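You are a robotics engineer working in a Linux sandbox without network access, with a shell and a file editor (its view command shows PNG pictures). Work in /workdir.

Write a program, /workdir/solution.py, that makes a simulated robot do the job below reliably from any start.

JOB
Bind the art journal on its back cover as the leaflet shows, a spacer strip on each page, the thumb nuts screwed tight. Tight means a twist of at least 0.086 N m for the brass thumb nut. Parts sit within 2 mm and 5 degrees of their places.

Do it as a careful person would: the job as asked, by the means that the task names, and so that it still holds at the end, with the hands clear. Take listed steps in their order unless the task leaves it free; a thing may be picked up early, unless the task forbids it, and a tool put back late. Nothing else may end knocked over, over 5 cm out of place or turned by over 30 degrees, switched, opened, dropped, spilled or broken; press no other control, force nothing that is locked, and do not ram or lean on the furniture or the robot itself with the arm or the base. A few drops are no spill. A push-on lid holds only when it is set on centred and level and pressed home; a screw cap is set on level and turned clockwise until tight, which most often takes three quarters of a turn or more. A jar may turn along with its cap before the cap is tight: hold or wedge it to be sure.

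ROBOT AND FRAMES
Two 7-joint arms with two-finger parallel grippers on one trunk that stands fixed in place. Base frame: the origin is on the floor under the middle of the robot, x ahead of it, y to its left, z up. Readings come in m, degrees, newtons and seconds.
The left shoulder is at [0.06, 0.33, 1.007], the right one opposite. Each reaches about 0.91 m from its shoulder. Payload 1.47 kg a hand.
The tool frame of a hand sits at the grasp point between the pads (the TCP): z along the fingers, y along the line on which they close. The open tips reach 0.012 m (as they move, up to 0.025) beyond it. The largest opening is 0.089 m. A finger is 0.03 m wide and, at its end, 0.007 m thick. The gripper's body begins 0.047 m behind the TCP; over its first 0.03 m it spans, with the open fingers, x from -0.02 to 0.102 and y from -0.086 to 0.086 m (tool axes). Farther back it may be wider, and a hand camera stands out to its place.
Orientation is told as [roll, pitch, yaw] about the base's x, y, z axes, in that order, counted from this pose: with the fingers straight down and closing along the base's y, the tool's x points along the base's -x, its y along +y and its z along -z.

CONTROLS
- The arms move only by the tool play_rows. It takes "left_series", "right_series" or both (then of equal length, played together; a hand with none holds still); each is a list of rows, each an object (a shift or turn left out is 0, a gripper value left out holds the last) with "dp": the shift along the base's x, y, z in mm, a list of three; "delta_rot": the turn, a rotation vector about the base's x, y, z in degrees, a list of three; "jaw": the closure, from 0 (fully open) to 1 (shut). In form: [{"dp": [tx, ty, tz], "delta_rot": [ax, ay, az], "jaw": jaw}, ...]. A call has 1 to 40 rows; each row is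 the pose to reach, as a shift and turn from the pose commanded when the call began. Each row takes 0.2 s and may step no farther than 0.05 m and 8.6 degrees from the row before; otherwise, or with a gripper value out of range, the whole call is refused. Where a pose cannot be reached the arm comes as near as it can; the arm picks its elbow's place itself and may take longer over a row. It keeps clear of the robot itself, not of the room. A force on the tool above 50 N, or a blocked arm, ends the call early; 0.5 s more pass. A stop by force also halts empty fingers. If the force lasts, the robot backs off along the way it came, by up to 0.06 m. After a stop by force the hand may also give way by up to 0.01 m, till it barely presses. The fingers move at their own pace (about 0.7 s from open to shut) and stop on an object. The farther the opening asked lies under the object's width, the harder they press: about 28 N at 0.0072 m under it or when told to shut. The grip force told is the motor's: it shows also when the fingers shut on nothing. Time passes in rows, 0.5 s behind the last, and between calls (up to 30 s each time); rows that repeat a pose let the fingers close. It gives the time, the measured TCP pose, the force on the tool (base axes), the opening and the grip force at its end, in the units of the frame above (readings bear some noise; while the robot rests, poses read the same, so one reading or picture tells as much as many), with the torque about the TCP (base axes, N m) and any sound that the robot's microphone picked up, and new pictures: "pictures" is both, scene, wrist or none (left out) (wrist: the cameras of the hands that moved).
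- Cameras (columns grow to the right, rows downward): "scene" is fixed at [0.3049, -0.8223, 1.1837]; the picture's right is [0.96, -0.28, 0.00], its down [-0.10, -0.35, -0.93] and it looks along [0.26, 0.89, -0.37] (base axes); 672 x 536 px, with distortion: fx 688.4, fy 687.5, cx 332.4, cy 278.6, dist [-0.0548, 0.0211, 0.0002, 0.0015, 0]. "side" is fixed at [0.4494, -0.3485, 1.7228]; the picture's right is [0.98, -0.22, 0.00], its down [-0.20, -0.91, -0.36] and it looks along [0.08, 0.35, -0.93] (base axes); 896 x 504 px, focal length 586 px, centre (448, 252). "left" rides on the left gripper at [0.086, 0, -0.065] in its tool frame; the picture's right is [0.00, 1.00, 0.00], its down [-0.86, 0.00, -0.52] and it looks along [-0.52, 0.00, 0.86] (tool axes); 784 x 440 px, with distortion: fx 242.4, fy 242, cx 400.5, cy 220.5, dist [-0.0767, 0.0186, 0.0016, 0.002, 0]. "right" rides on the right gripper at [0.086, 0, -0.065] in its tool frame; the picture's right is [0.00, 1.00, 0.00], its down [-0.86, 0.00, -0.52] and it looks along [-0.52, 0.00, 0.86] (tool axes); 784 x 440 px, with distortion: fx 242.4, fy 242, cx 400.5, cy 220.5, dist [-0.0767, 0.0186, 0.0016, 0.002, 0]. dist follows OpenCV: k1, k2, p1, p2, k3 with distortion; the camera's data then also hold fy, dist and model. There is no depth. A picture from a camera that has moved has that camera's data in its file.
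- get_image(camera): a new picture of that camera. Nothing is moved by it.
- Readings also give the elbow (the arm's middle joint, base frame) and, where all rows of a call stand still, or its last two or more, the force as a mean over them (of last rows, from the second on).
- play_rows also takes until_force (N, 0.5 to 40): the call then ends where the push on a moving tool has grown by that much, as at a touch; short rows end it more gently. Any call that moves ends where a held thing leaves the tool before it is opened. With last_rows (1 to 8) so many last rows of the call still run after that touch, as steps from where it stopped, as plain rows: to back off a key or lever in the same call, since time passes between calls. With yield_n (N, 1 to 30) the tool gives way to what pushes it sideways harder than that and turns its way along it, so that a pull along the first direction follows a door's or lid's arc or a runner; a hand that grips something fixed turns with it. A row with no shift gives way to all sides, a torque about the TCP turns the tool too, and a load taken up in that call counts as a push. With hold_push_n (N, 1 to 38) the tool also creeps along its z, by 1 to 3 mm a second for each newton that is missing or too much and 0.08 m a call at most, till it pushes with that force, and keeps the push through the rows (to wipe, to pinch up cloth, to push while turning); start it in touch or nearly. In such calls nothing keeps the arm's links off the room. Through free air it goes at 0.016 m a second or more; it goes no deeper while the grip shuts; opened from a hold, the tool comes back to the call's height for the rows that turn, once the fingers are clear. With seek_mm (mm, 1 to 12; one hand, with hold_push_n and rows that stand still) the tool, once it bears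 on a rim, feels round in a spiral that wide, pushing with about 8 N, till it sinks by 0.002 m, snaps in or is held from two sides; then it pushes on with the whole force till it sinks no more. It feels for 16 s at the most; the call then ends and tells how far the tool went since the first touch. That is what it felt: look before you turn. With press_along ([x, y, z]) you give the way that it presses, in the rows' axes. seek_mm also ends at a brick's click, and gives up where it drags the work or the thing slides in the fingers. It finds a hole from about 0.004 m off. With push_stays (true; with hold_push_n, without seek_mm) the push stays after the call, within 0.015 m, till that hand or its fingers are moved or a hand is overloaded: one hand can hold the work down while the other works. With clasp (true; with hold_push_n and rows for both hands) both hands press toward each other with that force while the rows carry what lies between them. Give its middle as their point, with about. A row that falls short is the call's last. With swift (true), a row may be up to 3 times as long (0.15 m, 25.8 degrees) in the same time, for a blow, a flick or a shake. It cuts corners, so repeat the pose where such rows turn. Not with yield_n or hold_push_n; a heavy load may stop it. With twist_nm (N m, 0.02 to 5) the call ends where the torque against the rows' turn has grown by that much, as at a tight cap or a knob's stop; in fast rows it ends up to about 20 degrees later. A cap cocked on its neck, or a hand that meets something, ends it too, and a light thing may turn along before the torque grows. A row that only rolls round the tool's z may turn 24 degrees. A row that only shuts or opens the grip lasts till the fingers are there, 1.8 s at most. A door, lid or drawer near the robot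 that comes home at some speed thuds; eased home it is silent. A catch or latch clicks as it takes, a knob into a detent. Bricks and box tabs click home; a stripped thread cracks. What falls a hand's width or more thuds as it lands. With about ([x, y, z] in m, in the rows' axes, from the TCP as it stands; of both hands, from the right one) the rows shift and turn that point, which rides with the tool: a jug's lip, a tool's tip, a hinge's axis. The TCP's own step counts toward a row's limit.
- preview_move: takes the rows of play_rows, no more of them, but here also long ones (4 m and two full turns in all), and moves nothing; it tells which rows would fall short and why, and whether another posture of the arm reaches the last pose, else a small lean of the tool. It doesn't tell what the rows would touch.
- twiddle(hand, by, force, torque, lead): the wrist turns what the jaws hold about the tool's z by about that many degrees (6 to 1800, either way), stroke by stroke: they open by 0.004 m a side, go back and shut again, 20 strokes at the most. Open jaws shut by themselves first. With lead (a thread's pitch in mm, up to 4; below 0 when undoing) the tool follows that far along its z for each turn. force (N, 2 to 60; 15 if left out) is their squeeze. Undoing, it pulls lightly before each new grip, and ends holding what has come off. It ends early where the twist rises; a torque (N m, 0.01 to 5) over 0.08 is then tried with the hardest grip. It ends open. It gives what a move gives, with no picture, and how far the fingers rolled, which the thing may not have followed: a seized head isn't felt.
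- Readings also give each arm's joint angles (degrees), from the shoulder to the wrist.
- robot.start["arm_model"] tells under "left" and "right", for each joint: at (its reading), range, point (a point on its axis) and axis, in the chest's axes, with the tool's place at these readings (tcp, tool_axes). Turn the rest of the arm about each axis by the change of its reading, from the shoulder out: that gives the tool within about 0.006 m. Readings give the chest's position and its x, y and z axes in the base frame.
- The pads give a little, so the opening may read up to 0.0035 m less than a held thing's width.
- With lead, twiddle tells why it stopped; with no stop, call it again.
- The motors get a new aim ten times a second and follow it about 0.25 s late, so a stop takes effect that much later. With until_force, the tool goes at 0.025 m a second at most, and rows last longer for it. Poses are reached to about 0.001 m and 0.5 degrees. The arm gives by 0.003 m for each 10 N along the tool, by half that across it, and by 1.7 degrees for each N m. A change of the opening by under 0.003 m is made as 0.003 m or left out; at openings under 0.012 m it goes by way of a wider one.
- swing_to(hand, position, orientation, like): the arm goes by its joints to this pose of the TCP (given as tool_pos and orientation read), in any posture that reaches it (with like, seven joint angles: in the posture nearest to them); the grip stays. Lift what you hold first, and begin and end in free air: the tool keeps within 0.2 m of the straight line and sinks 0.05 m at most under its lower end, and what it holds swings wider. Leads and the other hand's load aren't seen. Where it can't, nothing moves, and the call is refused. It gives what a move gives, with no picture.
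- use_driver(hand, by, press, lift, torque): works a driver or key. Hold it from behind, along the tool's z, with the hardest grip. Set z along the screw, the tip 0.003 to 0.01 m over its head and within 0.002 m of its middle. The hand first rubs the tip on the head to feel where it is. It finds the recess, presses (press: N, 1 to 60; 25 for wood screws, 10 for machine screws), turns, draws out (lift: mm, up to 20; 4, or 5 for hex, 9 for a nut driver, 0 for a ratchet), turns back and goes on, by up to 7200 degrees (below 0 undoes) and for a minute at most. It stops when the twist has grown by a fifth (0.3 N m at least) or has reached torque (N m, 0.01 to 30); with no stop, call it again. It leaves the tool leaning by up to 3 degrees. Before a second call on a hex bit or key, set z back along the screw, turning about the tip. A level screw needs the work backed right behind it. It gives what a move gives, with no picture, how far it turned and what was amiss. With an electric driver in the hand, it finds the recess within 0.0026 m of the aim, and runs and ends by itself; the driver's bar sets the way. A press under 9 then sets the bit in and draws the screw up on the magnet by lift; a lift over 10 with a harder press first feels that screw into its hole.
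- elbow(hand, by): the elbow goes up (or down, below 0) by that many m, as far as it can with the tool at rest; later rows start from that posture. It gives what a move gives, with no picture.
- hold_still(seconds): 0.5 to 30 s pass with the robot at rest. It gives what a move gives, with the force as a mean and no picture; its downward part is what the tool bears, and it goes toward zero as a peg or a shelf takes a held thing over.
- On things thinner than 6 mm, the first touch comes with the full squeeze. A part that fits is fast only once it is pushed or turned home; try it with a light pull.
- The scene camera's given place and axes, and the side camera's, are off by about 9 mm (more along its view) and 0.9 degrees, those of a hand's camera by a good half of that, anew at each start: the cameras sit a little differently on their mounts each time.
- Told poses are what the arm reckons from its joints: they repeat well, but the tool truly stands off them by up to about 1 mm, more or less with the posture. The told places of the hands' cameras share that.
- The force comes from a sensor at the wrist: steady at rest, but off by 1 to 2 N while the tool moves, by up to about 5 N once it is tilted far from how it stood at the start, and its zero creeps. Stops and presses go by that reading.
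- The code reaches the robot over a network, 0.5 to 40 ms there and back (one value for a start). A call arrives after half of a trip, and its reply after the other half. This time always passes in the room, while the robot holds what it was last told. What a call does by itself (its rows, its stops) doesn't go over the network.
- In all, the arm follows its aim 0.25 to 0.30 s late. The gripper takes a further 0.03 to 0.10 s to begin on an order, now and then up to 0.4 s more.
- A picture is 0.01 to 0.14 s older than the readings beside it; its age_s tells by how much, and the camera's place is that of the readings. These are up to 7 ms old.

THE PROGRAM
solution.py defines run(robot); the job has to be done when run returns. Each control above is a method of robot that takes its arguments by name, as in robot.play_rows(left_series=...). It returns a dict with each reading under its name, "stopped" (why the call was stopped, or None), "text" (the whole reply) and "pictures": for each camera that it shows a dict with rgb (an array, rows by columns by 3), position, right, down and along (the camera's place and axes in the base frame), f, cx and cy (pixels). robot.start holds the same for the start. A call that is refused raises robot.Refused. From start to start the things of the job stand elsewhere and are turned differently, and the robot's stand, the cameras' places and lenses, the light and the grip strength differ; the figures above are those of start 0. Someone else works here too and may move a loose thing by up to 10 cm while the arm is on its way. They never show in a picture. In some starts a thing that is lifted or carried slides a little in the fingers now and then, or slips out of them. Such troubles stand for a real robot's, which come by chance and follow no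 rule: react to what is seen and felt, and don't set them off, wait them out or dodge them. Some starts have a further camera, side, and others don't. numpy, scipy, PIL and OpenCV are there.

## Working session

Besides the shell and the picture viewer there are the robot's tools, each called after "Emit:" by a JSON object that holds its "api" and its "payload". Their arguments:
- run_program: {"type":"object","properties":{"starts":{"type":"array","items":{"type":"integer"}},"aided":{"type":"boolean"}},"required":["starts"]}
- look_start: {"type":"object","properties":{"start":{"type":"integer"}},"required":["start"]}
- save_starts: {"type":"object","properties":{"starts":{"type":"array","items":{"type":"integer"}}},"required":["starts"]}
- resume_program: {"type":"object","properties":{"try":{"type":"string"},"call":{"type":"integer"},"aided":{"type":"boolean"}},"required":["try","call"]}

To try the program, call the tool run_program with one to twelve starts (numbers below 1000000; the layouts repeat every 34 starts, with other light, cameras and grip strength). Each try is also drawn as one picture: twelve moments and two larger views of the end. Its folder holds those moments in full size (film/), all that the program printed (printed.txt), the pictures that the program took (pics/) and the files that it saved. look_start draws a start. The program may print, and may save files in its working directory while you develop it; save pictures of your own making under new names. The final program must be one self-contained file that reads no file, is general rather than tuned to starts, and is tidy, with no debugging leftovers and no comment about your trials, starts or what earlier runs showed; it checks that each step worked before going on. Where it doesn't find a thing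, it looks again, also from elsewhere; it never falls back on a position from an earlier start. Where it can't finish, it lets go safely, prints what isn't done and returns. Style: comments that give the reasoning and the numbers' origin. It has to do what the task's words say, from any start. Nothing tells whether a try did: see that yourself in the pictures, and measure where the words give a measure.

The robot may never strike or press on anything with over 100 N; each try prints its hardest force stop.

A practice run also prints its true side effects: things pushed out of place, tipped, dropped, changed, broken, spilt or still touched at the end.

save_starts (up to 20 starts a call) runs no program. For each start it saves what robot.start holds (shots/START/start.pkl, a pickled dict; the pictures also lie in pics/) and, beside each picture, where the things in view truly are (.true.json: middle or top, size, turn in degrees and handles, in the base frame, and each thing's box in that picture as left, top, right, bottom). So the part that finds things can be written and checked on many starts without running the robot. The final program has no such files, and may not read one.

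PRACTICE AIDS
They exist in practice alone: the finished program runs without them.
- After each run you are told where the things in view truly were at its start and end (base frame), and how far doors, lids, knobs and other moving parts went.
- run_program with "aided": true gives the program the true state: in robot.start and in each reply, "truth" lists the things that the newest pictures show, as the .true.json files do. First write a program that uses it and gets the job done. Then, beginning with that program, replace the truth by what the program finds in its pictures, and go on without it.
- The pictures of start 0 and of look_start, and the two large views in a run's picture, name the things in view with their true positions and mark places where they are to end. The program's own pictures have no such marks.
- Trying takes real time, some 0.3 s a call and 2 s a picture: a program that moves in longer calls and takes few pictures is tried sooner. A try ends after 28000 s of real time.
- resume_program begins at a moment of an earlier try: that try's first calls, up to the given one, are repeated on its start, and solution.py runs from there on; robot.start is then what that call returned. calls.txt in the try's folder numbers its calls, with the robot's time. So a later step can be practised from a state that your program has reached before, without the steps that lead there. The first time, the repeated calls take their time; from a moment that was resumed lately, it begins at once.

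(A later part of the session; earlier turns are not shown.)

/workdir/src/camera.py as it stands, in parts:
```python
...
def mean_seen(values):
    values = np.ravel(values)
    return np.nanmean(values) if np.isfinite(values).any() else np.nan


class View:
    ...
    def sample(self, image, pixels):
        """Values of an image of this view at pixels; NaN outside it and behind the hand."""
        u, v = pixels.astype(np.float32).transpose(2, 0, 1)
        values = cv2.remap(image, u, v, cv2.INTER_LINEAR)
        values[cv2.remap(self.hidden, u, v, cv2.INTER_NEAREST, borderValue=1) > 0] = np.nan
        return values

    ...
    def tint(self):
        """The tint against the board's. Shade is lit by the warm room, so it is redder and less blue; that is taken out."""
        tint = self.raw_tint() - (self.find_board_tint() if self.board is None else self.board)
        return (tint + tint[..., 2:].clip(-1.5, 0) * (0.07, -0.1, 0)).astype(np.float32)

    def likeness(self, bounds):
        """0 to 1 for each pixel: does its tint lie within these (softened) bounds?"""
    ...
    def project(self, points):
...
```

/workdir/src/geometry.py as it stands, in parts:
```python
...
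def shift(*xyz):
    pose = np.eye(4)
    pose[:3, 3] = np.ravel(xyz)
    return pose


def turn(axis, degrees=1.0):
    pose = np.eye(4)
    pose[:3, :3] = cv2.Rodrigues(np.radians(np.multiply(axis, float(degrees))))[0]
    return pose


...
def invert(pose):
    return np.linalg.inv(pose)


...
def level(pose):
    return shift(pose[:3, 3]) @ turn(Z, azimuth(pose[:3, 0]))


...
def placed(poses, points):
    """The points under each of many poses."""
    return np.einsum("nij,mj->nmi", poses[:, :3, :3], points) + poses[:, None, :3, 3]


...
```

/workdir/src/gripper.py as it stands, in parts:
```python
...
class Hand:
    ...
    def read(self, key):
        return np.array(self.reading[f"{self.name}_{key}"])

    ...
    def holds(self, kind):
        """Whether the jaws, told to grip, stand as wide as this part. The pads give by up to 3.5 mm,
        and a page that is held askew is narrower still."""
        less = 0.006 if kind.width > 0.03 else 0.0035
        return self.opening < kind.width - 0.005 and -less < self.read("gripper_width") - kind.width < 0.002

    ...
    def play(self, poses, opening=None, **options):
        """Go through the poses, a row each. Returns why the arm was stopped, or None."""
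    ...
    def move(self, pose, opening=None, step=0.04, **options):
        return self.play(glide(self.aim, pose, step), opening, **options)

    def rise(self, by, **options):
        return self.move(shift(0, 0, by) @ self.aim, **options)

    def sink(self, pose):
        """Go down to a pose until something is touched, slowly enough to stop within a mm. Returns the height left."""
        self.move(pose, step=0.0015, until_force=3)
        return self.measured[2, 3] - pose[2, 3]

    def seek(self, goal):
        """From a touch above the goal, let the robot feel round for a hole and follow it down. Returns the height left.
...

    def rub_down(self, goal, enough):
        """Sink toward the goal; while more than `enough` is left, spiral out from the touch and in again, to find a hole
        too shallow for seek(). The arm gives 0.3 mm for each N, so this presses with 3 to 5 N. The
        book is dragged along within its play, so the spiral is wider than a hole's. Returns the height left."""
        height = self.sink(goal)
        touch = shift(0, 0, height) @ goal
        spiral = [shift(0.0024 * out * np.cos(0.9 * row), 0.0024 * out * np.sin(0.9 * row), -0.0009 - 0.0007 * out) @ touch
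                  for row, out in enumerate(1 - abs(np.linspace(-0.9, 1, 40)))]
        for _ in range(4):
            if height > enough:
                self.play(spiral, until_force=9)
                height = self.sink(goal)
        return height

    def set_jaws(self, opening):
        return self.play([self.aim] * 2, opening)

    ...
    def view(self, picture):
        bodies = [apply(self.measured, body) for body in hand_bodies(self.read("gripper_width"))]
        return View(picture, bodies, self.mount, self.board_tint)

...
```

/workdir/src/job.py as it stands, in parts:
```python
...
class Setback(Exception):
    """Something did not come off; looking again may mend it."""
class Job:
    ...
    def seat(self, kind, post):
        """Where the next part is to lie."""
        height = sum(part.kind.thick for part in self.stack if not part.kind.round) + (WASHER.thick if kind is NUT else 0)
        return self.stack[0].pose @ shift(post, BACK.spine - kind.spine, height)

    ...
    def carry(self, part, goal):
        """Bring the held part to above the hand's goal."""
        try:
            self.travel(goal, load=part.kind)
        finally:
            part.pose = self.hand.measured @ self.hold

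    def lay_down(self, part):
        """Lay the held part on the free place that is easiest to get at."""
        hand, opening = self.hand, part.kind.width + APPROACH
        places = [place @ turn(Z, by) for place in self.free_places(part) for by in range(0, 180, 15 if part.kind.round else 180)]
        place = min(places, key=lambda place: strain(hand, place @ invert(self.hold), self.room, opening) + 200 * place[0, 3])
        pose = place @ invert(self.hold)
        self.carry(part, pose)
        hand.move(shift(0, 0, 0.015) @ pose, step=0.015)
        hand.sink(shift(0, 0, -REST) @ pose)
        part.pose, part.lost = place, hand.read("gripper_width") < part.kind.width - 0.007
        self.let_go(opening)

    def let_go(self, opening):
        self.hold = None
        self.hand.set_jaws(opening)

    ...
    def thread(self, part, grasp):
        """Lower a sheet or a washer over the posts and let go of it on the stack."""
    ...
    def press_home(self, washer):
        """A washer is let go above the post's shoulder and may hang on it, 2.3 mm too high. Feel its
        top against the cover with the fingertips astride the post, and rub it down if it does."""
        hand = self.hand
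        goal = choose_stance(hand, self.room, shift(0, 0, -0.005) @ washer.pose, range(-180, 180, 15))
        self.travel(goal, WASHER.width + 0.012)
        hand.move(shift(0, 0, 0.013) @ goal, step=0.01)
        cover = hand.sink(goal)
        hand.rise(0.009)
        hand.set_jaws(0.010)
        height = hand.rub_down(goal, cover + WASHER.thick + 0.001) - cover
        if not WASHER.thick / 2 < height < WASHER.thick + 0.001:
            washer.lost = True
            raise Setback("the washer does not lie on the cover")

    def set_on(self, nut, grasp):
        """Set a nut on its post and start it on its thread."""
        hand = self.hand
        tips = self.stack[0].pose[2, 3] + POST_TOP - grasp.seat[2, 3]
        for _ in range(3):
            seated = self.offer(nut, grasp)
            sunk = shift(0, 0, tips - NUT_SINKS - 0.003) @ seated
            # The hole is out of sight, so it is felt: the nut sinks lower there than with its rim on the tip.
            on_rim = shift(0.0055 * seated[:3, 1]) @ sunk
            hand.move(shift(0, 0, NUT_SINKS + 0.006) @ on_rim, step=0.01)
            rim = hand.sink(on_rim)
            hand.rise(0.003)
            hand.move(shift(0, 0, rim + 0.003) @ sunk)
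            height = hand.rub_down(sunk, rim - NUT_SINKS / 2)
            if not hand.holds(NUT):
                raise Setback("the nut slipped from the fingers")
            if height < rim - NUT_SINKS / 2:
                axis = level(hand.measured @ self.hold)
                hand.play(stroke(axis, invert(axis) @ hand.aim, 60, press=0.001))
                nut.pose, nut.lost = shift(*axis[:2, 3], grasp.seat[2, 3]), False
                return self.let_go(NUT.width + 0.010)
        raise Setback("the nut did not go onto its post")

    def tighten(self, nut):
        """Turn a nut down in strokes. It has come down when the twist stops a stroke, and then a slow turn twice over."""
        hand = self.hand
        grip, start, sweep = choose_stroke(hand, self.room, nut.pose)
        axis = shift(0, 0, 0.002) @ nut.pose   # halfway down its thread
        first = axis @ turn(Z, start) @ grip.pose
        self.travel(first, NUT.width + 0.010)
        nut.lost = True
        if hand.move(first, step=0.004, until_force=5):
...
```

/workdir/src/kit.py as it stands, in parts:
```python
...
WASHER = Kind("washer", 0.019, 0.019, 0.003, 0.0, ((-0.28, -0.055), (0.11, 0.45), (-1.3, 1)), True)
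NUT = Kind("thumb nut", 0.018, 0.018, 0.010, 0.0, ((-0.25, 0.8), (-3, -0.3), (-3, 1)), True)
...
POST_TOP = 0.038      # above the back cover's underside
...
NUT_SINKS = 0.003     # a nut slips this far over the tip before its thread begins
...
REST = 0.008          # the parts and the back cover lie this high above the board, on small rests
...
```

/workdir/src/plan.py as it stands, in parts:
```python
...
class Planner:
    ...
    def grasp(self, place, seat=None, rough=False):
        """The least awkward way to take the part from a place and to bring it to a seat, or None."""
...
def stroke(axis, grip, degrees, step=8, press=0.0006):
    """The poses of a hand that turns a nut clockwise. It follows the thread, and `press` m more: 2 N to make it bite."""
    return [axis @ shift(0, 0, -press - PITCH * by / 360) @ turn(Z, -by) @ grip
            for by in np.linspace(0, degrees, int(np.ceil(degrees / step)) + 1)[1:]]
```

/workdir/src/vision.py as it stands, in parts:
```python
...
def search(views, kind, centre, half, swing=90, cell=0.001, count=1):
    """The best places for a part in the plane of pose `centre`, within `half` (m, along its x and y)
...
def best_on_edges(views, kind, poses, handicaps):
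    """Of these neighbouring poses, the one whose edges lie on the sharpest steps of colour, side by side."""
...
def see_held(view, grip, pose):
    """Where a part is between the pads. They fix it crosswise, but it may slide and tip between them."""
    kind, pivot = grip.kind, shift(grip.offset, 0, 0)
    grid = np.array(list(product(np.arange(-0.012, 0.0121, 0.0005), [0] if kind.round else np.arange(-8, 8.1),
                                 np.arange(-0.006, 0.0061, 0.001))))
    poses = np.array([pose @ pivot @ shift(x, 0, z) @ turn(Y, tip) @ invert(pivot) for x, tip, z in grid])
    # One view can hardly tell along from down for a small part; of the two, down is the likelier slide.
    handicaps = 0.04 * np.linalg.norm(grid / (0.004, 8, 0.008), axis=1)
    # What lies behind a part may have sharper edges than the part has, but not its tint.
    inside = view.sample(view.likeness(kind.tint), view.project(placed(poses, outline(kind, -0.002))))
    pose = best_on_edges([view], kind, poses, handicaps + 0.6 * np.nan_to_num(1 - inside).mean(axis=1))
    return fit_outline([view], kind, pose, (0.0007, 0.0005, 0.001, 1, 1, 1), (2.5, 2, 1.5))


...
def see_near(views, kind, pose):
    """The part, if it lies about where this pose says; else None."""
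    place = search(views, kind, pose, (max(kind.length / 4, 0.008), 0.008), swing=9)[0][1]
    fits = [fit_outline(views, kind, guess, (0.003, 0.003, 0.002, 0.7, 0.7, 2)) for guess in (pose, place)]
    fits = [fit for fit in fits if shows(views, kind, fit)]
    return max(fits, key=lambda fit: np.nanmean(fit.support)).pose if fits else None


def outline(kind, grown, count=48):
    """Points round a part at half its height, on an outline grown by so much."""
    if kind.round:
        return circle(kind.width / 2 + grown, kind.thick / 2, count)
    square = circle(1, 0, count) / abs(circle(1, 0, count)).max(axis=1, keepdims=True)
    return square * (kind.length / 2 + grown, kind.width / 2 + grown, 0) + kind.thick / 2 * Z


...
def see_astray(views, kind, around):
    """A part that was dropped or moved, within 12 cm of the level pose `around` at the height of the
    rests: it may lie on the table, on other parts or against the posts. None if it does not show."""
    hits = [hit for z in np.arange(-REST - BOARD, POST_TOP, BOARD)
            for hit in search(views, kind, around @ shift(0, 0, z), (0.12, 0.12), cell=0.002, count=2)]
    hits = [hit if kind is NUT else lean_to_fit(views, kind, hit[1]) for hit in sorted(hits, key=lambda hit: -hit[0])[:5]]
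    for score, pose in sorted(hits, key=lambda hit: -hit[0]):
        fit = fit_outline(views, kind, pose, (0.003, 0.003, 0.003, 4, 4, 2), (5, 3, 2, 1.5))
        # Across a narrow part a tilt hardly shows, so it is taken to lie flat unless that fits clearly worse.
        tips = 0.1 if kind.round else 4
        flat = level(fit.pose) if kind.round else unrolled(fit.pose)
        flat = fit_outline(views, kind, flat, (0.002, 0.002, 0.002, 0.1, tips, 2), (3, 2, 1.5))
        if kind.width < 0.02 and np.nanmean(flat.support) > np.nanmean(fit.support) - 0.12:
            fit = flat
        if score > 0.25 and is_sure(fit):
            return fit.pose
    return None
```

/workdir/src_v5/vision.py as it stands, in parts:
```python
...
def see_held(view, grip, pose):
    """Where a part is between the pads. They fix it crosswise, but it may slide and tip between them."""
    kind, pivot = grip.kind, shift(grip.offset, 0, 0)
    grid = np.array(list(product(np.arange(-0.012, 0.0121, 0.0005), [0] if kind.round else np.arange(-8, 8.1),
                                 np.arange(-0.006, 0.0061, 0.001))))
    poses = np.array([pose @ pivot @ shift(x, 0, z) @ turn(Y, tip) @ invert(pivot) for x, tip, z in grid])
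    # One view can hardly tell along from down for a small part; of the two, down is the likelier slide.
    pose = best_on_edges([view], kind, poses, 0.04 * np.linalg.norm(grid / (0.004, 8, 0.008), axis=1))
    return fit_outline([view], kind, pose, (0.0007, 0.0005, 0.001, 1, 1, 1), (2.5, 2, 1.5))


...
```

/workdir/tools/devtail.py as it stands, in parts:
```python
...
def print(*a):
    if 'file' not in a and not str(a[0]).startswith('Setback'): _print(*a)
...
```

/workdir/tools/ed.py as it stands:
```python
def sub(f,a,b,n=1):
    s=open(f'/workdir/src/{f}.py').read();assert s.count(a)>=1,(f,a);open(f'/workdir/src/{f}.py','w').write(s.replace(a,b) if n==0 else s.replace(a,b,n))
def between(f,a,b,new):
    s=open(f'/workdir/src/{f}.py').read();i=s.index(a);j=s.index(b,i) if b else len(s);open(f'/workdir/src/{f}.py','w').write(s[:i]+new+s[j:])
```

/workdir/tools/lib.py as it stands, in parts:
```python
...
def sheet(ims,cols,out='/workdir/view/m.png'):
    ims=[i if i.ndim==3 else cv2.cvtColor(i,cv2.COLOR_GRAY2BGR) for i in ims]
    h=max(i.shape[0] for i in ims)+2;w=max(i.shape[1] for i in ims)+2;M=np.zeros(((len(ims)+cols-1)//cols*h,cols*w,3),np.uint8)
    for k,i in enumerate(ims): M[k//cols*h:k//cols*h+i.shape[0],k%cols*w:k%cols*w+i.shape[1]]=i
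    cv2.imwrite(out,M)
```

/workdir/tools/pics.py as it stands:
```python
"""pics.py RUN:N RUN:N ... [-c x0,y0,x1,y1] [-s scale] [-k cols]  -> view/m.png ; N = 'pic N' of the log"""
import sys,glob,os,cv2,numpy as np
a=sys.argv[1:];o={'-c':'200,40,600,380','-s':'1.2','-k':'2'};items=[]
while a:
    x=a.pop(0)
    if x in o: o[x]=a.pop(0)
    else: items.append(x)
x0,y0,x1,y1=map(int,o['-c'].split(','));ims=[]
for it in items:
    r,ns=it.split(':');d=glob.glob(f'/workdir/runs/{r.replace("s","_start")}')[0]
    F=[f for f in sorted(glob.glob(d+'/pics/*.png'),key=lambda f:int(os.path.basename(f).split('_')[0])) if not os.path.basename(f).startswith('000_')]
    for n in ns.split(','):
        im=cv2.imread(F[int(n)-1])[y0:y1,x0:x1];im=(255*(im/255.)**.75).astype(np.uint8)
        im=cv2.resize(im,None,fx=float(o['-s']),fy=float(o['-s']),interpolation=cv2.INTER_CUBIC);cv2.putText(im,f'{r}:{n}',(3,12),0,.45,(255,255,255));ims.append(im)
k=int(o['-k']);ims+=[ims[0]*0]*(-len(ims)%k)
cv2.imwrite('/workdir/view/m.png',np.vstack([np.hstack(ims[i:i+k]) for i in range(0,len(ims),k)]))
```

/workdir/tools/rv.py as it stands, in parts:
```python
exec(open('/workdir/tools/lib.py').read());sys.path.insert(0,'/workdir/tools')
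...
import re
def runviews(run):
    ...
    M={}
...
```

```bash
cd /workdir; cat > tools/nutstat.py <<'EOF'
import sys,re,glob
for d in sorted(sum((glob.glob(f'/workdir/runs/{a}*') for a in sys.argv[1:]),[])):
    try: L=open(d+'/log.txt').read().split('\n')
    except: continue
    for i,l in enumerate(L):
        if 'held vs grip' in l and 'thumb' in L[i-1]:
            lefts=[];pos=[];sp=[]
            for j in range(i+1,min(i+40,len(L))):
                m=L[j]
                if 'pic' in m or 'SETBACK' in m or 'stroke' in m: break
                if m.startswith('    left'): lefts.append(float(m.split()[1]));pos.append([float(x) for x in re.search(r'\((.*?)\)',L[j-1]).group(1).split()])
                if 'n40' in m: sp.append('S' if 'STOP' in m else '-')
            if len(pos)>1: print(d[14:].replace('_start','s'),re.search(r'\(.*?\)',l).group(0),lefts,''.join(sp),'moved %.1f %.1f'%(pos[-1][0]-pos[1][0],pos[-1][1]-pos[1][1]))
EOF
python3 tools/nutstat.py 017 018 019 020
```

```text
018s36 (-0.1 -0.2 0.5) [6.0, 2.7]  moved 0.0 0.0
019s51 (-0.6 0.1 -1.2) [6.8, 6.7, 6.9, 6.9, 6.9, 6.7] ---- moved -0.5 -0.8
019s51 (-1.0 0.3 -1.1) [6.9, 7.0, 7.0, 7.0, 6.9, 6.9] ---- moved 0.6 -0.8
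019s51 (-0.8 0.5 -1.1) [6.9, 7.0, 6.9, 7.0, 7.0, 7.0] ---- moved -0.1 0.4
019s51 (-0.0 0.1 0.2) [6.9, 7.2, 6.9, 7.0, 6.9, 6.9] ---- moved -0.6 -0.2
019s51 (-0.0 0.2 0.3) [7.4, 7.2, 7.1, 7.0, 7.2, 6.9] ---- moved -0.4 0.7
019s51 (-0.4 0.1 0.5) [7.2, 7.4, 7.3, 7.3, 7.0, 7.2] ---- moved 0.6 -0.2
019s51 (0.3 0.2 0.7) [7.5, 7.4, 7.3, 7.2, 7.4, 7.4] ---- moved 0.1 -0.8
019s51 (-0.1 0.3 0.6) [7.4, 7.2, 7.1, 7.1, 7.4, 7.1] ---- moved 0.1 -1.1
019s51 (-1.0 0.5 -0.3) [6.4, 6.5, 6.3, 6.3, 6.6, 6.5] ---- moved -1.3 0.8
020s111 (-0.0 0.1 -1.6) [6.2, 3.3]  moved 0.0 0.0
020s111 (-0.3 0.2 -0.9) [6.4, 6.5, 3.6] - moved 1.0 -0.4
020s112 (9.4 0.1 -6.6) [-0.2, 0.1, 0.3, -0.1, 0.2, 0.1] ---- moved -0.4 0.0
020s112 (17.0 0.3 -12.7) [-0.2, 0.1, 0.0, 0.0, -0.1, -0.3] ---- moved -0.2 -0.1
020s112 (22.4 0.6 -18.6) [0.6, 0.1, 0.1, -0.4, 0.0, -0.2] ---- moved -0.7 -0.1
020s112 (-0.2 0.0 -2.4) [4.4, 5.2, 5.4, 5.4, 5.3, 5.2] ---- moved 0.8 -0.3
020s112 (-1.2 0.0 -4.3) [2.6, 3.4, 3.2, 3.2, 3.4, 3.2] ---- moved -1.3 0.3
020s112 (-1.4 -0.1 -4.1) [2.5, 3.5, 3.1, 3.3, 3.3, 3.6] ---- moved 0.2 -0.1
020s114 (0.2 0.3 -0.8) [5.6, 2.8]  moved 0.0 0.0
020s114 (-0.2 -0.0 -3.5) [6.6, 3.6]  moved 0.0 0.0
020s117 (0.7 -0.2 0.7) [6.7, 3.5]  moved 0.0 0.0
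020s117 (-0.0 -0.1 -1.0) [5.7, 2.8]  moved 0.0 0.0
020s122 (5.4 -0.1 -8.2) [-0.5, -0.4, 0.8, -0.5, -0.5, 0.3] ---- moved 0.5 0.7
020s122 (10.2 0.0 -14.4) [-0.2, 0.2, -0.2, 0.1, -0.3, 0.4] ---- moved 0.5 -0.1
020s122 (14.6 -0.1 -19.4) [0.0, 0.2, 0.3, -0.2, 0.3, 0.0] ---- moved 0.0 -0.4
020s122 (-0.2 -0.1 -1.1) [6.2, 3.2]  moved 0.0 0.0
020s122 (0.2 -0.0 0.3) [6.3, 3.3]  moved 0.0 0.0
020s123 (-0.6 -0.1 -1.7) [5.4, 5.5, 5.5, 5.5, 5.4, 5.2] ---- moved 0.1 -0.4
020s123 (-1.6 -0.1 -2.5) [4.8, 4.6, 4.4, 4.5, 4.5, 4.7] ---- moved -1.1 -0.1
020s123 (-1.6 -0.1 -2.3) [4.8, 4.7, 4.6, 4.8, 4.7, 4.8] ---- moved 0.0 0.0
020s123 (-0.6 0.0 -0.4) [5.1, 4.9, 2.0] - moved -0.6 -1.6
020s123 (0.1 -0.1 0.1) [6.1, 3.0]  moved 0.0 0.0
020s126 (-0.4 -0.0 0.0) [7.4, 4.1]  moved 0.0 0.0
020s126 (0.3 -0.2 0.1) [6.7, 3.6]  moved 0.0 0.0
020s127 (6.1 -0.0 -8.4) [-0.2, -0.1, -0.3, -0.3, -0.4, -0.4] ---- moved 0.0 0.3
020s127 (4.2 -0.2 -14.6) [-0.3, -0.0, -0.1, 0.2, 0.3, 0.1] ---- moved 0.0 0.5
020s127 (2.4 -0.2 -20.6) [-0.3, -0.3, 0.1, -0.0, 0.6, -0.2] ---- moved 1.0 0.1
020s127 (11.9 0.0 -7.9) [0.2, 0.5, 1.1, 0.4, 0.8, 0.4] ---- moved 0.1 -0.3
020s127 (20.3 0.1 -13.8) [0.1, -0.2, 0.2, 1.0, 0.1, -0.1] ---- moved 0.1 0.3
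020s127 (32.4 0.2 -20.0) [-0.5, -0.1, 0.0, -0.5, -0.2, -0.1] ---- moved 0.2 0.2
020s127 (-0.5 0.1 -0.8) [5.9, 3.0]  moved 0.0 0.0
020s127 (7.3 -0.1 -6.3) [-0.4, -0.2, -0.6, -0.0, -0.3, -0.4] ---- moved 0.2 0.4
020s127 (14.2 -0.0 -12.2) [0.0, 0.4, 0.2, -0.6, 0.3, 0.4] ---- moved -0.2 -0.4
020s127 (19.5 -0.1 -18.2) [-0.6, 0.3, 0.4, 0.0, 0.5, -0.2] ---- moved -0.4 -0.2
020s127 (-0.2 0.0 0.2) [5.3, 4.9, 2.4] - moved 0.1 -0.1
020s132 (0.0 0.1 1.5) [7.0, 6.8, 4.1] - moved -0.5 -1.8
020s132 (-0.4 -0.2 0.9) [5.8, 3.5]  moved 0.0 0.0
```

```bash
cd /workdir; F='s/yaw \([-0-9.]*\) tip/y\1 t/g'; (sed -n 166,185p runs/020_start111/log.txt; echo; sed -n 106,124p runs/020_start114/log.txt; echo; sed -n 376,394p runs/020_start114/log.txt; echo;  sed -n 345,380p runs/020_start112/log.txt) | sed -e "$F" | grep -v 'left [-0-9]' | cut -c1-135
```

```text
  #133 t224 r n21 until=3 (716.5 -72.2 814.3) F(-0.3 -0.1 0.9) Tz0.02 w14.8 STOP the force on the tool ch 
  #134 t225 r n1  (715.3 -76.6 817.4) F(0.0 -0.1 -0.1) Tz0.00 w14.8  
  #135 t228 r n20 until=3 (716.1 -76.5 805.6) F(0.2 -0.2 1.0) Tz0.01 w14.8 STOP the force on the tool ch 
  #136 t229 r n1  (716.3 -76.5 805.4) F(-0.3 -0.3 2.9) Tz-0.01 w14.8  
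  #137 t235 r n2 hold_=3 seek_=2.5 press=[0, 0, -1] (717.0 -76.9 792.2) F(-0.3 -0.6 1.2) Tz0.01 w14.8 STOP it sank and bears again, ['e
  #138 t237 r n3 until=3 (717.1 -76.9 792.3) F(0.0 -0.2 0.8) Tz0.01 w14.8 STOP the force on the tool ch 
    SEEK
  #139 t238 r n2  (717.0 -76.9 792.2) F(0.2 -0.1 0.1) Tz0.01 w26.7  
  #140 t240 r n4  (717.2 -76.9 838.3) F(0.2 0.0 0.0) Tz0.01 w26.7  
  #141 t241 r n1  (717.3 -77.0 838.7) F(0.3 -0.2 0.0) Tz0.01 w88.8  
  #143 pic 33 right
  #144 t246 r n12  (697.5 -74.6 827.1) F(0.4 -0.1 0.1) Tz0.01 w88.8  
  #146 pic 34 right
    fit yellow page 2 (697.3 -74.7 765.2) y-89.8 t (-0.2 -0.1) sup (0.69 0.80 0.51 1.00) b-0.14 
    fit spacer strip 2 (716.1 -74.7 767.4) y-89.7 t (0.1 -0.1) sup (0.79 0.45 0.42 0.85) b-0.13 
    book False (696.7 -74.4 756.9) y-90.2 t (0.0 0.0) 
!! SETBACK the spacer strip does not show flat on the book

    held vs grip (0.4 0.0 1.6) y0.3 t (0.3 0.2) seat (717.2 -24.9 765.5) y-89.9 t (0.0 0.0)
  #90 t187 r n2  (717.3 -25.7 821.5) F(0.2 0.7 0.3) Tz0.01 w14.7  
  #91 t190 r n24 until=3 (717.5 -25.4 810.2) F(-0.2 0.0 0.9) Tz0.02 w14.7 STOP the force on the tool ch 
  #92 t191 r n1  (717.2 -25.4 809.9) F(-0.3 0.2 3.5) Tz0.01 w14.7  
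  #93 t196 r n2 hold_=3 seek_=2.5 press=[0, 0, -1] (716.4 -25.7 789.3) F(0.8 0.9 1.2) Tz0.03 w14.7 STOP it sank and bears again, [' the
  #94 t198 r n3 until=3 (716.4 -25.7 789.2) F(0.8 0.7 0.8) Tz0.03 w14.7 STOP the force on the tool ch 
    SEEK
  #95 t200 r n2  (716.3 -25.7 789.2) F(-0.2 0.0 0.6) Tz0.01 w26.9  
  #96 t201 r n4  (716.0 -26.8 839.4) F(-0.5 0.1 0.0) Tz0.01 w26.9  
  #97 t203 r n1  (715.3 -26.2 839.7) F(0.0 0.5 0.2) Tz0.00 w89.0  
  #99 pic 25 right
  #100 t208 r n12  (698.7 -24.3 830.0) F(0.2 0.0 0.3) Tz0.01 w89.0  
  #102 pic 26 right
    fit blue page 2 (697.8 -25.8 763.0) y-89.9 t (-0.0 -0.1) sup (0.44 0.66 0.35 0.96) b0.01 
    fit spacer strip 2 (717.2 -25.3 766.6) y-90.0 t (-0.1 0.2) sup (0.34 0.69 0.40 0.81) b0.04 
    book False (698.2 -24.9 760.2) y-89.9 t (0.0 0.0) 
!! SETBACK the spacer strip does not show flat on the book

  #293 t552 r n2  (578.6 -101.7 780.5) F(-0.2 0.0 0.1) Tz0.00 w14.7  
  #294 t554 r n4  (577.9 -102.1 839.7) F(-0.1 0.0 -0.2) Tz0.01 w14.7  
  #295 t556 r n8  (717.1 -26.1 841.2) F(0.3 0.1 0.5) Tz0.01 w14.7  
  #297 pic 67 right
    fit spacer strip 1 (716.9 -26.0 818.9) y90.8 t (0.2 -0.2) sup (0.93 0.97 1.00 0.92) b0.01 
    held vs grip (-0.3 0.0 -0.1) y0.2 t (0.3 0.1) seat (716.9 -25.8 782.0) y-89.4 t (0.0 0.0)
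  #298 t560 r n2  (717.0 -26.2 823.8) F(0.1 0.2 0.2) Tz0.00 w14.7  
  #299 t564 r n14 until=3 (717.0 -26.1 805.9) F(0.2 0.3 0.8) Tz0.01 w14.7 STOP the force on the tool ch 
  #300 t565 r n2  (716.9 -26.2 805.9) F(-0.1 0.4 0.3) Tz0.00 w26.9  
  #301 t567 r n3  (716.7 -26.3 839.4) F(0.2 0.6 -0.2) Tz0.00 w26.9  
  #302 t569 r n1  (716.9 -25.9 840.5) F(0.3 0.3 -0.1) Tz0.00 w89.0  
  #304 pic 68 right
  #305 t573 r n12  (698.2 -25.7 829.4) F(0.4 0.0 0.1) Tz0.01 w89.0  
  #307 pic 69 right
    fit pink page 2 (697.9 -26.2 779.5) y-89.4 t (-0.4 -0.6) sup (0.52 0.72 0.76 0.99) b-0.09 
    fit spacer strip 2 (716.9 -25.8 781.8) y-89.3 t (-0.4 -0.3) sup (0.40 0.40 0.93 0.88) b0.12 
    book False (697.9 -26.0 760.8) y-89.4 t (0.0 0.0) 
!! SETBACK the spacer strip does not show flat on the book

    fit spacer strip 1 (577.5 -101.5 757.6) y-89.9 t (-0.2 -0.0) sup (1.00 0.80 0.76 1.00) b0.06 
    fit spacer strip 1 (577.5 -101.5 757.6) y-89.9 t (-0.3 -0.0) sup (1.00 0.80 0.76 1.00) b0.06 
  #272 t506 r n3  (577.6 -101.8 798.2) F(-0.5 -0.4 0.5) Tz0.00 w21.6  
  #274 pic 61 right
    fit spacer strip 2 (577.6 -101.7 758.3) y-89.8 t (-0.5 0.0) sup (0.90 0.84 0.95 0.98) b0.04 
    fit spacer strip 2 (577.6 -101.7 758.3) y-89.8 t (-0.5 0.0) sup (0.90 0.84 0.95 0.98) b0.04 
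  #275 t511 r n13 until=3 (577.6 -101.9 779.4) F(-0.8 -0.4 0.5) Tz0.00 w21.6  
  #276 t512 r n2  (577.5 -101.9 779.2) F(-0.6 -0.3 0.3) Tz0.00 w15.1  
  #277 t514 r n4  (577.0 -102.0 838.9) F(-0.6 -0.6 0.2) Tz-0.01 w14.8  
  #278 t516 r n8  (717.0 -25.4 839.6) F(-0.6 -0.6 0.9) Tz-0.01 w14.8  
  #280 pic 62 right
    fit spacer strip 1 (716.6 -25.2 817.3) y90.4 t (0.2 -0.1) sup (0.93 0.96 0.99 0.95) b0.05 
    held vs grip (-0.2 0.3 -0.2) y0.2 t (0.2 0.1) seat (716.8 -25.2 780.2) y-90.1 t (0.0 0.0)
  #281 t520 r n2  (716.8 -25.6 821.3) F(-0.6 -0.6 0.5) Tz0.00 w14.8  
  #282 t522 r n14 until=3 (717.0 -25.2 816.6) F(-0.7 -0.4 0.2) Tz0.00 w14.8 STOP the force on the tool ch 
  #283 t523 r n1  (716.9 -23.8 821.9) F(-0.4 -0.4 0.1) Tz0.00 w14.8  
  #284 t525 r n14 until=3 (717.5 -23.8 817.7) F(-0.9 -0.5 0.9) Tz0.00 w14.8 STOP the force on the tool ch 
  #285 t526 r n1  (716.6 -27.1 821.6) F(-0.6 -0.4 0.0) Tz0.00 w14.8  
  #286 t528 r n14 until=3 (716.5 -27.2 817.1) F(-0.3 0.0 0.4) Tz0.00 w14.8 STOP the force on the tool ch 
  #287 t529 r n1  (719.1 -24.3 820.8) F(-0.7 0.0 -0.1) Tz-0.01 w14.8  
  #288 t531 r n13 until=3 (719.3 -24.4 817.7) F(-0.3 -0.3 1.1) Tz0.01 w14.8 STOP the force on the tool ch 
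  #289 t532 r n1  (715.4 -27.1 821.3) F(-0.5 -0.4 0.1) Tz0.00 w14.8  
  #290 t534 r n14 until=3 (715.6 -26.8 817.7) F(-1.0 -0.5 1.0) Tz-0.01 w14.8 STOP the force on the tool ch 
  #291 t534 r n1  (719.0 -26.6 821.0) F(-0.7 -0.5 -0.1) Tz-0.02 w14.8  
  #292 t537 r n14 until=3 (718.7 -26.3 816.8) F(-0.9 0.2 1.2) Tz0.01 w14.8 STOP the force on the tool ch 
  #293 t538 r n1  (715.2 -24.5 821.5) F(-0.6 -0.5 0.2) Tz-0.01 w14.8  
  #294 t539 r n14 until=3 (715.5 -24.7 817.4) F(-0.4 -0.7 0.4) Tz0.00 w14.8 STOP the force on the tool ch 
!! SETBACK the spacer strip did not go over the posts
```

```bash
cd /workdir; for s in 111 112 114 117 122 123 126 127 132; do echo "$s: $(grep '    book' runs/020_start$s/log.txt | sed -e 's/.*book \(.\)[a-z]* ([-0-9.]* [-0-9.]* \([0-9.]*\)).*/\2\1/' | sed 's/T//' | tr '\n' ' ') | back $(grep -m1 'fit back' runs/020_start$s/log.txt | grep -o '([-0-9. ]*)' | head -1) $(grep mount runs/020_start$s/log.txt | tr -d "'" | sed 's/mount//' | tr -s ' ' | tr '\n' ' ')"; done; grep -n 'fit\|book\|^==\|pic' runs/020_start114/log.txt | sed -n 26,62p | sed -e 's/yaw \([-0-9.]*\) tip/y\1 t/g' | cut -c1-125
```

```text
111: 756.1 756.7 757.3 756.9 756.9F 758.8 759.3 756.9 757.4 759.0 759.3 757.4 756.3 756.5 756.0 756.7 756.5  | back (696.7 -76.0 757.9)  ((1.1 -0.8 -1.9 -9.9 1.3 -9.2), 556)  ((-3.5 -3.2 -9.3 1.2 1.9 10.6), 1009) 
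112: 757.5 757.8 758.8 758.8 758.7 758.8 757.8 757.7 758.6 758.7 757.9 757.9 759.0 758.7 758.5 758.1 758.5 758.4 758.4 758.3 757.7  | back (697.2 -26.0 758.2)  ((-3.7 5.7 -0.6 -3.6 5.3 1.1), 592)  ((0.9 -0.5 -0.4 1.4 5.9 -4.7), 900) 
114: 756.7 757.1 760.2 760.2F 760.9 760.7 760.2 757.2 756.9 760.1 760.2 756.9 757.6 760.8 760.8F 759.9 760.2 759.8 760.1 757.0  | back (697.7 -24.8 759.6)  ((0.9 2.5 9.8 0.6 5.0 -15.7), 635)  ((0.1 -6.1 -0.4 -6.3 7.1 -1.6), 808) 
117: 757.5 758.5 758.3 758.4 758.0 758.2 757.9 757.8 758.0 758.3 757.9 758.1 758.1 757.7 757.9 758.0  | back (647.2 24.0 757.2)  ((0.0 -0.0 2.2 1.6 -11.1 3.4), 546)  ((4.7 -2.4 -0.8 -7.5 -3.7 16.4), 1061) 
122: 757.2 758.2 758.0 758.1 757.9 758.1 757.8 757.8 757.9 758.0 757.7 757.8 757.6 757.4 757.4 757.4 757.8  | back (698.3 23.7 757.5)  ((-0.8 -1.1 -4.4 -2.8 -0.2 -6.1), 547)  ((-1.4 -3.7 3.5 -1.5 -6.0 4.7), 890) 
123: 756.6 757.5 757.6 759.1 758.7 758.5 757.2 757.4 757.6 757.4 757.1 758.4 758.1 758.6 757.8 758.3 757.2  | back (647.5 -24.6 757.8)  ((-0.5 3.3 -6.1 -5.2 8.7 -7.9), 575)  ((-1.4 3.0 -2.7 4.6 2.0 -3.9), 848) 
126: 756.5 757.5 757.4 758.4 759.1 757.7 757.2 757.8 757.7 757.7 757.6 758.3 758.2 757.2 757.3 756.8 757.9  | back (696.7 74.8 758.1)  ((-1.0 7.7 -10.5 5.2 2.6 -0.0), 482)  ((5.3 0.4 11.1 4.9 2.5 -3.1), 826) 
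127: 756.9 757.3 757.5 757.5 757.5 757.6 757.1 757.2 757.2 757.8 757.6 756.9 757.2 757.2 756.8 757.1 756.9 756.8 757.5 757.3  | back (697.5 24.8 756.8)  ((2.5 3.2 -12.2 -14.6 17.3 -0.4), 510)  ((2.9 1.3 -4.4 -5.8 -2.8 5.2), 907) 
132: 756.1 757.4 758.8 758.9 759.1 758.8 756.6 756.5 758.9 758.5 756.7 757.1 759.3 758.7 758.4 758.3 758.4 758.8  | back (647.6 -74.2 757.8)  ((-1.9 0.9 -1.2 -4.0 8.0 -3.9), 589)  ((-2.2 -0.4 -2.7 2.8 4.6 -2.3), 1019) 
44:    fit thumb nut 4 (731.6 81.8 749.1) y-89.8 t (-0.0 0.0) sup (1.00 0.96 0.96 1.00) b-0.06 
45:== blue page (592.0 210.7 757.2) y-90.1 t (0.0 0.0) left roll 4 pitch 0 off -10 c25 facing 0 cpu 13 wall 87
47:  #42 pic 13 left
49:  #45 pic 14 left
50:    fit back cover 2 (697.6 -25.1 756.7) y-90.1 t (-0.0 0.3) sup (0.87 0.74 0.89 0.99) b-0.17 
51:    book True (697.6 -25.1 756.7) y-90.1 t (0.0 0.0) 
54:  #49 pic 15 left
55:    fit blue page 1 (591.8 211.0 757.0) y-90.0 t (0.1 0.0) sup (1.00 0.96 0.94 0.96) b0.01 
56:    fit blue page 1 (591.8 211.0 757.0) y-90.0 t (0.1 0.0) sup (1.00 0.96 0.94 0.96) b0.01 
58:  #52 pic 16 left
59:    fit blue page 2 (591.7 211.0 756.8) y-90.1 t (0.1 -0.1) sup (0.87 0.98 0.92 0.98) b0.02 
60:    fit blue page 2 (591.7 211.0 756.8) y-90.1 t (0.1 -0.1) sup (0.87 0.98 0.91 0.98) b0.02 
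66:  #58 pic 17 left
67:    fit blue page 1 (697.6 -25.5 819.9) y-90.2 t (0.0 -0.6) sup (0.89 0.98 0.94 0.97) b-0.00 
75:  #65 pic 18 left
77:  #68 pic 19 left
78:    fit blue page 2 (698.3 -25.2 760.1) y-90.3 t (0.1 0.8) sup (0.92 0.74 0.90 0.97) b-0.17 
79:    book True (697.8 -25.2 757.1) y-90.3 t (0.0 0.0) 
81:== spacer strip (621.8 51.1 757.9) y-90.1 t (0.0 0.0) right roll 4 pitch 0 off 0 c18 facing -180 cpu 31 wall 354
85:  #73 pic 20 right
87:  #76 pic 21 right
88:    fit blue page 2 (698.7 -24.9 763.2) y-89.9 t (-0.3 0.3) sup (0.89 0.80 0.63 0.95) b0.05 
89:    book True (698.2 -24.9 760.2) y-89.9 t (0.0 0.0) 
92:  #80 pic 22 right
93:    fit spacer strip 1 (622.2 50.2 758.6) y-89.9 t (-0.1 -0.0) sup (0.99 0.86 0.68 0.78) b0.08 
94:    fit spacer strip 1 (622.2 50.2 758.6) y-89.9 t (-0.1 -0.0) sup (0.99 0.86 0.69 0.78) b0.08 
96:  #83 pic 23 right
97:    fit spacer strip 2 (622.4 50.5 759.0) y-89.9 t (-0.2 -0.0) sup (0.99 0.94 0.83 0.79) b0.05 
98:    fit spacer strip 2 (622.4 50.5 759.1) y-89.9 t (-0.2 -0.0) sup (0.99 0.94 0.83 0.79) b0.05 
104:  #89 pic 24 right
105:    fit spacer strip 1 (717.5 -24.5 820.7) y90.3 t (0.1 0.2) sup (0.88 0.84 0.90 0.92) b-0.02 
118:  #99 pic 25 right
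120:  #102 pic 26 right
121:    fit blue page 2 (697.8 -25.8 763.0) y-89.9 t (-0.0 -0.1) sup (0.44 0.66 0.35 0.96) b0.01 
122:    fit spacer strip 2 (717.2 -25.3 766.6) y-90.0 t (-0.1 0.2) sup (0.34 0.69 0.40 0.81) b0.04 
123:    book False (698.2 -24.9 760.2) y-89.9 t (0.0 0.0) 
124:!! SETBACK the spacer strip does not show flat on the book
```

```bash
cd /workdir; F='s/yaw \([-0-9.]*\) tip/y\1 t/g'; (sed -n 325,342p runs/020_start112/log.txt | grep 'fit\|book\|==';echo ...; sed -n 381,440p runs/020_start112/log.txt | grep 'fit\|book\|==\|held\|LAID\|until') | sed -e "$F" | cut -c1-135;  python3 tools/pics.py 020s112:62,58,59,64 -c 230,130,570,400 -s 1.9 -k 2
```

```text
    fit pink page 2 (698.5 -25.4 776.8) y-90.2 t (0.2 -0.3) sup (0.97 0.94 0.93 1.00) b0.14 
    book True (698.0 -25.4 757.9) y-90.2 t (0.0 0.0) 
== spacer strip (577.0 -101.6 758.1) y-90.0 t (0.0 0.0) right roll 4 pitch 0 off 0 c18 facing -180 cpu 45 wall 891
    fit pink page 2 (698.3 -25.2 777.9) y-90.1 t (-0.2 -0.4) sup (0.92 0.99 0.93 1.00) b0.00 
    book True (697.8 -25.2 759.0) y-90.1 t (0.0 0.0) 
...
  #299 t550 r n16 until=3 (577.7 -101.8 779.4) F(-0.4 -0.7 0.6) Tz0.01 w14.8 STOP the force on the tool ch 
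    LAID (577.0 -101.6 758.1) y90.0 t (0.0 0.0) False
== spacer strip (577.0 -101.6 758.1) y90.0 t (0.0 0.0) right roll 4 pitch 0 off 0 c12 facing 0 cpu 47 wall 1006
    fit pink page 2 (698.7 -25.3 777.6) y-89.9 t (-0.1 -0.4) sup (0.95 0.95 0.79 0.97) b0.04 
    book True (698.2 -25.3 758.7) y-89.9 t (0.0 0.0) 
    fit spacer strip 1 (577.3 -101.3 757.7) y90.2 t (0.2 -0.0) sup (0.79 1.00 0.99 0.78) b0.06 
    fit spacer strip 1 (577.3 -101.3 757.7) y90.2 t (0.2 -0.0) sup (0.76 1.00 0.99 0.78) b0.06 
    fit spacer strip 2 (577.4 -101.3 758.0) y90.2 t (0.3 0.0) sup (0.96 0.96 0.99 0.84) b0.06 
    fit spacer strip 2 (577.4 -101.3 758.0) y90.2 t (0.3 0.0) sup (0.96 0.96 0.99 0.84) b0.06 
  #315 t576 r n13 until=3 (577.8 -101.6 779.6) F(-0.8 -0.2 0.4) Tz-0.01 w22.1  
    fit spacer strip 1 (716.8 -25.4 816.9) y90.2 t (-0.0 -0.1) sup (0.67 0.96 0.99 0.91) b0.06 
    held vs grip (-0.0 0.0 -0.7) y0.1 t (-0.2 -0.0) seat (717.2 -25.2 779.9) y90.1 t (0.0 0.0)
  #322 t590 r n14 until=3 (717.5 -25.4 804.4) F(-0.4 -0.4 1.3) Tz0.01 w14.8 STOP the force on the tool ch 
    fit pink page 2 (698.5 -24.8 777.4) y-90.2 t (-0.0 -0.5) sup (0.72 0.70 0.74 0.99) b0.10 
    fit spacer strip 2 (717.7 -24.4 779.6) y90.0 t (0.1 0.1) sup (0.87 0.91 0.90 0.59) b0.05 
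    book True (698.3 -24.6 758.5) y-90.1 t (0.0 0.0) 
== front cover (759.7 -261.1 758.5) y-89.9 t (0.0 0.0) right roll 0 pitch 0 off -20 c10 facing -180 cpu 50 wall 1077
    fit front cover 1 (759.6 -260.9 758.0) y-89.9 t (-0.1 0.0) sup (0.96 0.96 0.98 0.98) b-0.01 
    fit front cover 1 (759.6 -260.9 758.0) y-89.9 t (-0.1 0.0) sup (0.96 0.96 0.98 0.98) b-0.02 
    fit front cover 2 (759.7 -260.9 758.3) y-89.9 t (-0.1 0.1) sup (0.96 0.95 0.98 0.98) b-0.05 
    fit front cover 2 (759.7 -260.9 758.3) y-89.9 t (-0.1 0.1) sup (0.96 0.95 0.98 0.98) b-0.05 
  #338 t616 r n13 until=3 (759.4 -281.8 774.5) F(-0.5 -0.4 0.6) Tz0.01 w64.7  
```

View /workdir/view/m.png

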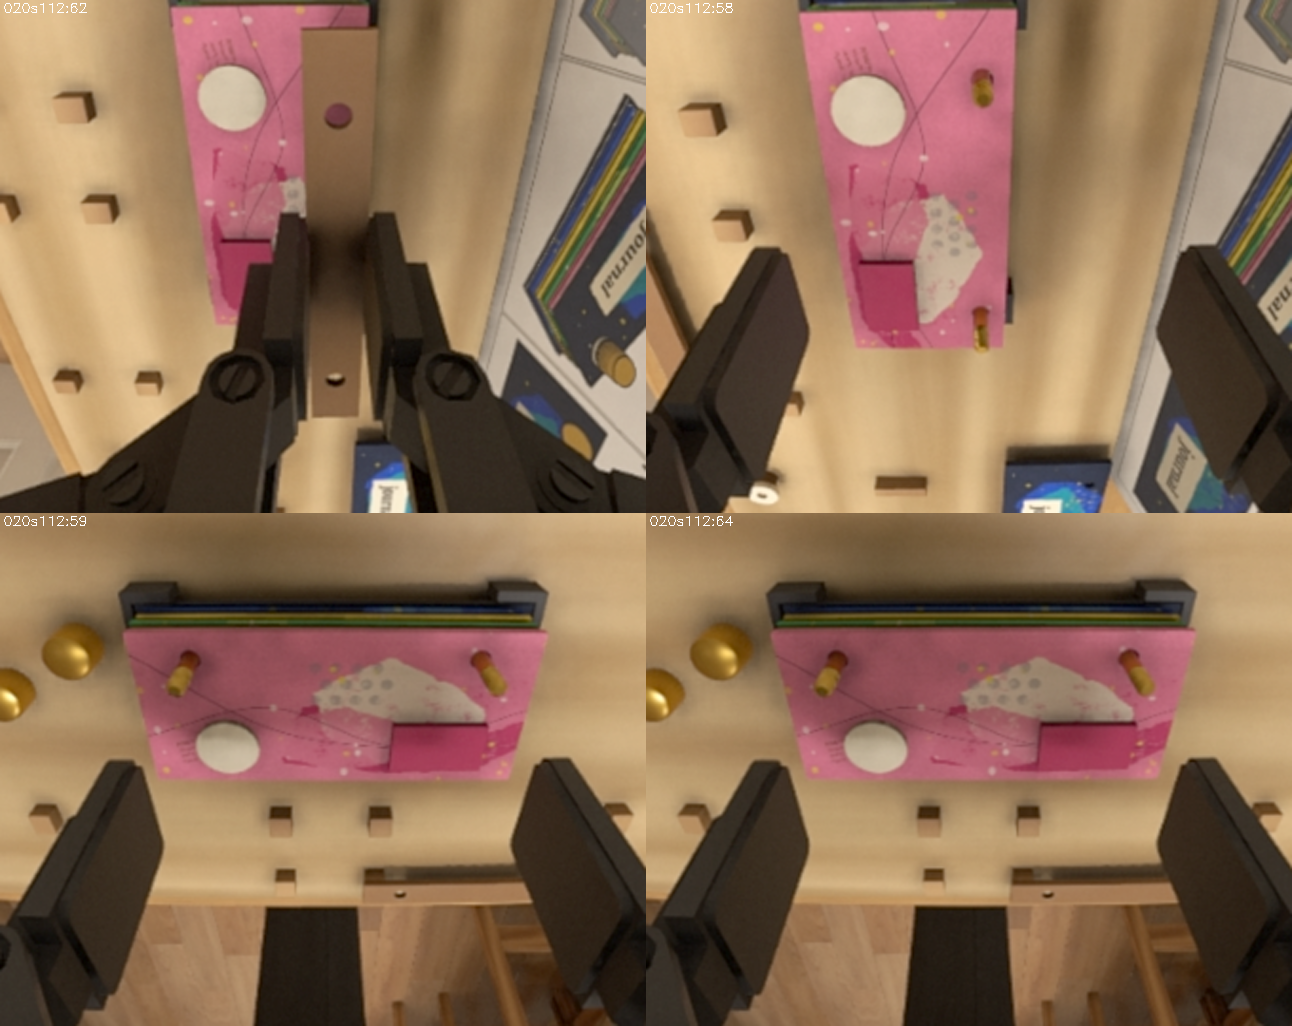

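```bash
cd /workdir; cat > /tmp/e5.py <<'EOF'
exec(open('/workdir/tools/ed.py').read())
sub('vision','''    handicaps = 0.04 * np.linalg.norm(grid / (0.004, 8, 0.008), axis=1)
    # What lies behind a part may have sharper edges than the part has, but not its tint.
    inside = view.sample(view.likeness(kind.tint), view.project(placed(poses, outline(kind, -0.002))))
    pose = best_on_edges([view], kind, poses, handicaps + 0.6 * np.nan_to_num(1 - inside).mean(axis=1))
''','''    pose = best_on_edges([view], kind, poses, 0.04 * np.linalg.norm(grid / (0.004, 8, 0.008), axis=1))
''')
sub('vision','np.nanmean(flat.support) > np.nanmean(fit.support) - 0.12','mean_seen(flat.support) > mean_seen(fit.support) - 0.12')
sub('vision','key=lambda fit: np.nanmean(fit.support)','key=lambda fit: mean_seen(fit.support)')
between('gripper','    def rub_down(','    def set_jaws','''    def rub_down(self, goal, enough, widths):
        """Sink toward the goal; while more than `enough` is left, spiral out from the touch and in again, so wide
        each time, to find a hole too shallow for seek(). The arm gives 0.3 mm for each N, so this presses with 3 to 5 N.
        The book is dragged along within its 1.5 mm of play, which counts against the width. Returns the height left."""
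        height = self.sink(goal)
        touch = shift(0, 0, height) @ goal
        for width in widths:
            if height > enough:
                self.play([shift(width * out * np.cos(0.9 * row), width * out * np.sin(0.9 * row), -0.0009 - 0.0007 * out) @ touch
                           for row, out in enumerate(1 - abs(np.linspace(-0.9, 1, 40)))], until_force=9)
                height = self.sink(goal)
        return height

''')
sub('job','hand.rub_down(goal, cover + WASHER.thick + 0.001) - cover','hand.rub_down(goal, cover + WASHER.thick + 0.001, [0.0024] * 4) - cover')
between('job','    def set_on(','    def tighten','''    def set_on(self, nut, grasp):
        """Set a nut on its post and start it on its thread. It mirrors what is round it and the pads hide
        its sides, so how it lies in the fingers is felt rather than seen."""
        hand = self.hand
        tips = self.stack[0].pose[2, 3] + POST_TOP - grasp.seat[2, 3]
        sunk = shift(0, 0, tips - NUT_SINKS - 0.005) @ grasp.seat @ turn(Z, grasp.facing) @ invert(self.hold)
        self.carry(nut, sunk)
        # The nut sinks lower with its hole on the tip than with its rim.
        on_rim = shift(0.0055 * sunk[:3, 1]) @ sunk
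        hand.move(shift(0, 0, NUT_SINKS + 0.012) @ on_rim, step=0.01)
        rim = hand.sink(on_rim)
        hand.rise(0.003)
        if not hand.holds(NUT):
            raise Setback("the nut slipped from the fingers")
        if rim < NUT_SINKS / 2:
            raise Setback("the nut did not meet its post")
        hand.move(shift(0, 0, rim + 0.003) @ sunk)
        if hand.rub_down(sunk, rim - NUT_SINKS / 2, (0.0024, 0.0034, 0.0044, 0.0034)) > rim - NUT_SINKS / 2 or not hand.holds(NUT):
            raise Setback("the nut did not go onto its post")
        axis = level(hand.measured @ self.hold)
        hand.play(stroke(axis, invert(axis) @ hand.aim, 60, press=0.001))
        nut.pose, nut.lost = shift(*axis[:2, 3], grasp.seat[2, 3]), False
        self.let_go(NUT.width + 0.010)

''')
sub('job','hand.sink(shift(0, 0, -REST) @ pose)','hand.sink(shift(0, 0, -0.015) @ pose)')
EOF
python3 /tmp/e5.py; grep -n 'ASTRAY\|SETBACK\|pic' runs/020_start112/log.txt | sed -n '/pic 90/,/pic 112/p' | cut -c1-110 | tr '\n' ';' | sed 's/[0-9]*: *#[0-9]* //g'; cat > tools/nutviews.py <<'EOF'
exec(open('/workdir/tools/rv.py').read())
CASES=[('020_start112',(90,91,92),(596,214,758)),('020_start112',(99,100,101),(596,214,758)),('019_start36',(72,73,74),None),('019_start51',(66,67,68),None)]
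def getcase(run,pics,at):
    g=runviews(run);V=[g(i) for i in pics]
    if at is None:
        T=[t for v in V for t in v.truth if 'nut' in t['name']];t=min(T,key=lambda t:np.linalg.norm(np.array(t['centre'])[:2]-np.mean([v.tool[:2,3] for v in V],axis=0)));at=np.array(t['centre'])*1e3;print(t)
    return V,np.array(at)/1e3
if __name__=='__main__':
    ims=[]
    for c in CASES:
        V,at=getcase(*c)
        for v in V:
            u=v.project(at).round().astype(int);im=cv2.getRectSubPix(v.rgb,(56,56),tuple(map(float,u)))[:,:,::-1];lk=cv2.getRectSubPix((v.likeness(NUT.tint)*255).astype(np.uint8),(56,56),tuple(map(float,u)))
            ims+=[cv2.resize((255*(im/255.)**.75).astype(np.uint8),None,fx=4,fy=4,interpolation=cv2.INTER_CUBIC),cv2.resize(lk,None,fx=4,fy=4)]
    sheet(ims,6)
EOF
python3 tools/nutviews.py
```

```text
pic 90 right;pic 91 right;pic 92 right;640:!! SETBACK the thumb nut lies otherwise than it did;pic 93 right;pic 94 right;pic 95 right;pic 96 right;pic 97 right;725:!! SETBACK the nut did not go onto its post;pic 98 right;pic 99 right;pic 100 right;pic 101 right;750:!! SETBACK the thumb nut is not where it was;pic 102 left;pic 103 left;pic 104 left;762:    ASTRAY thumb nut (595.2 213.0 749.9) yaw -0.0 tip (-0.0 -0.0);pic 105 left;pic 106 left;pic 107 left;775:!! SETBACK the thumb nut is not where it was;pic 108 left;pic 109 left;pic 110 left;792:    ASTRAY thumb nut None;pic 111 right;pic 112 right;{'name': 'brass thumb nut', 'centre': [0.748, -0.132, 0.757], 'size': [0.018, 0.018, 0.012], 'yaw': 106.0, 'tilt': 106, 'foot_top_z': [0.745, 0.768]}
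{'name': 'brass thumb nut', 'centre': [0.695, -0.171, 0.755], 'size': [0.018, 0.018, 0.012], 'yaw': -2.0, 'tilt': 180, 'foot_top_z': [0.749, 0.761]}
```

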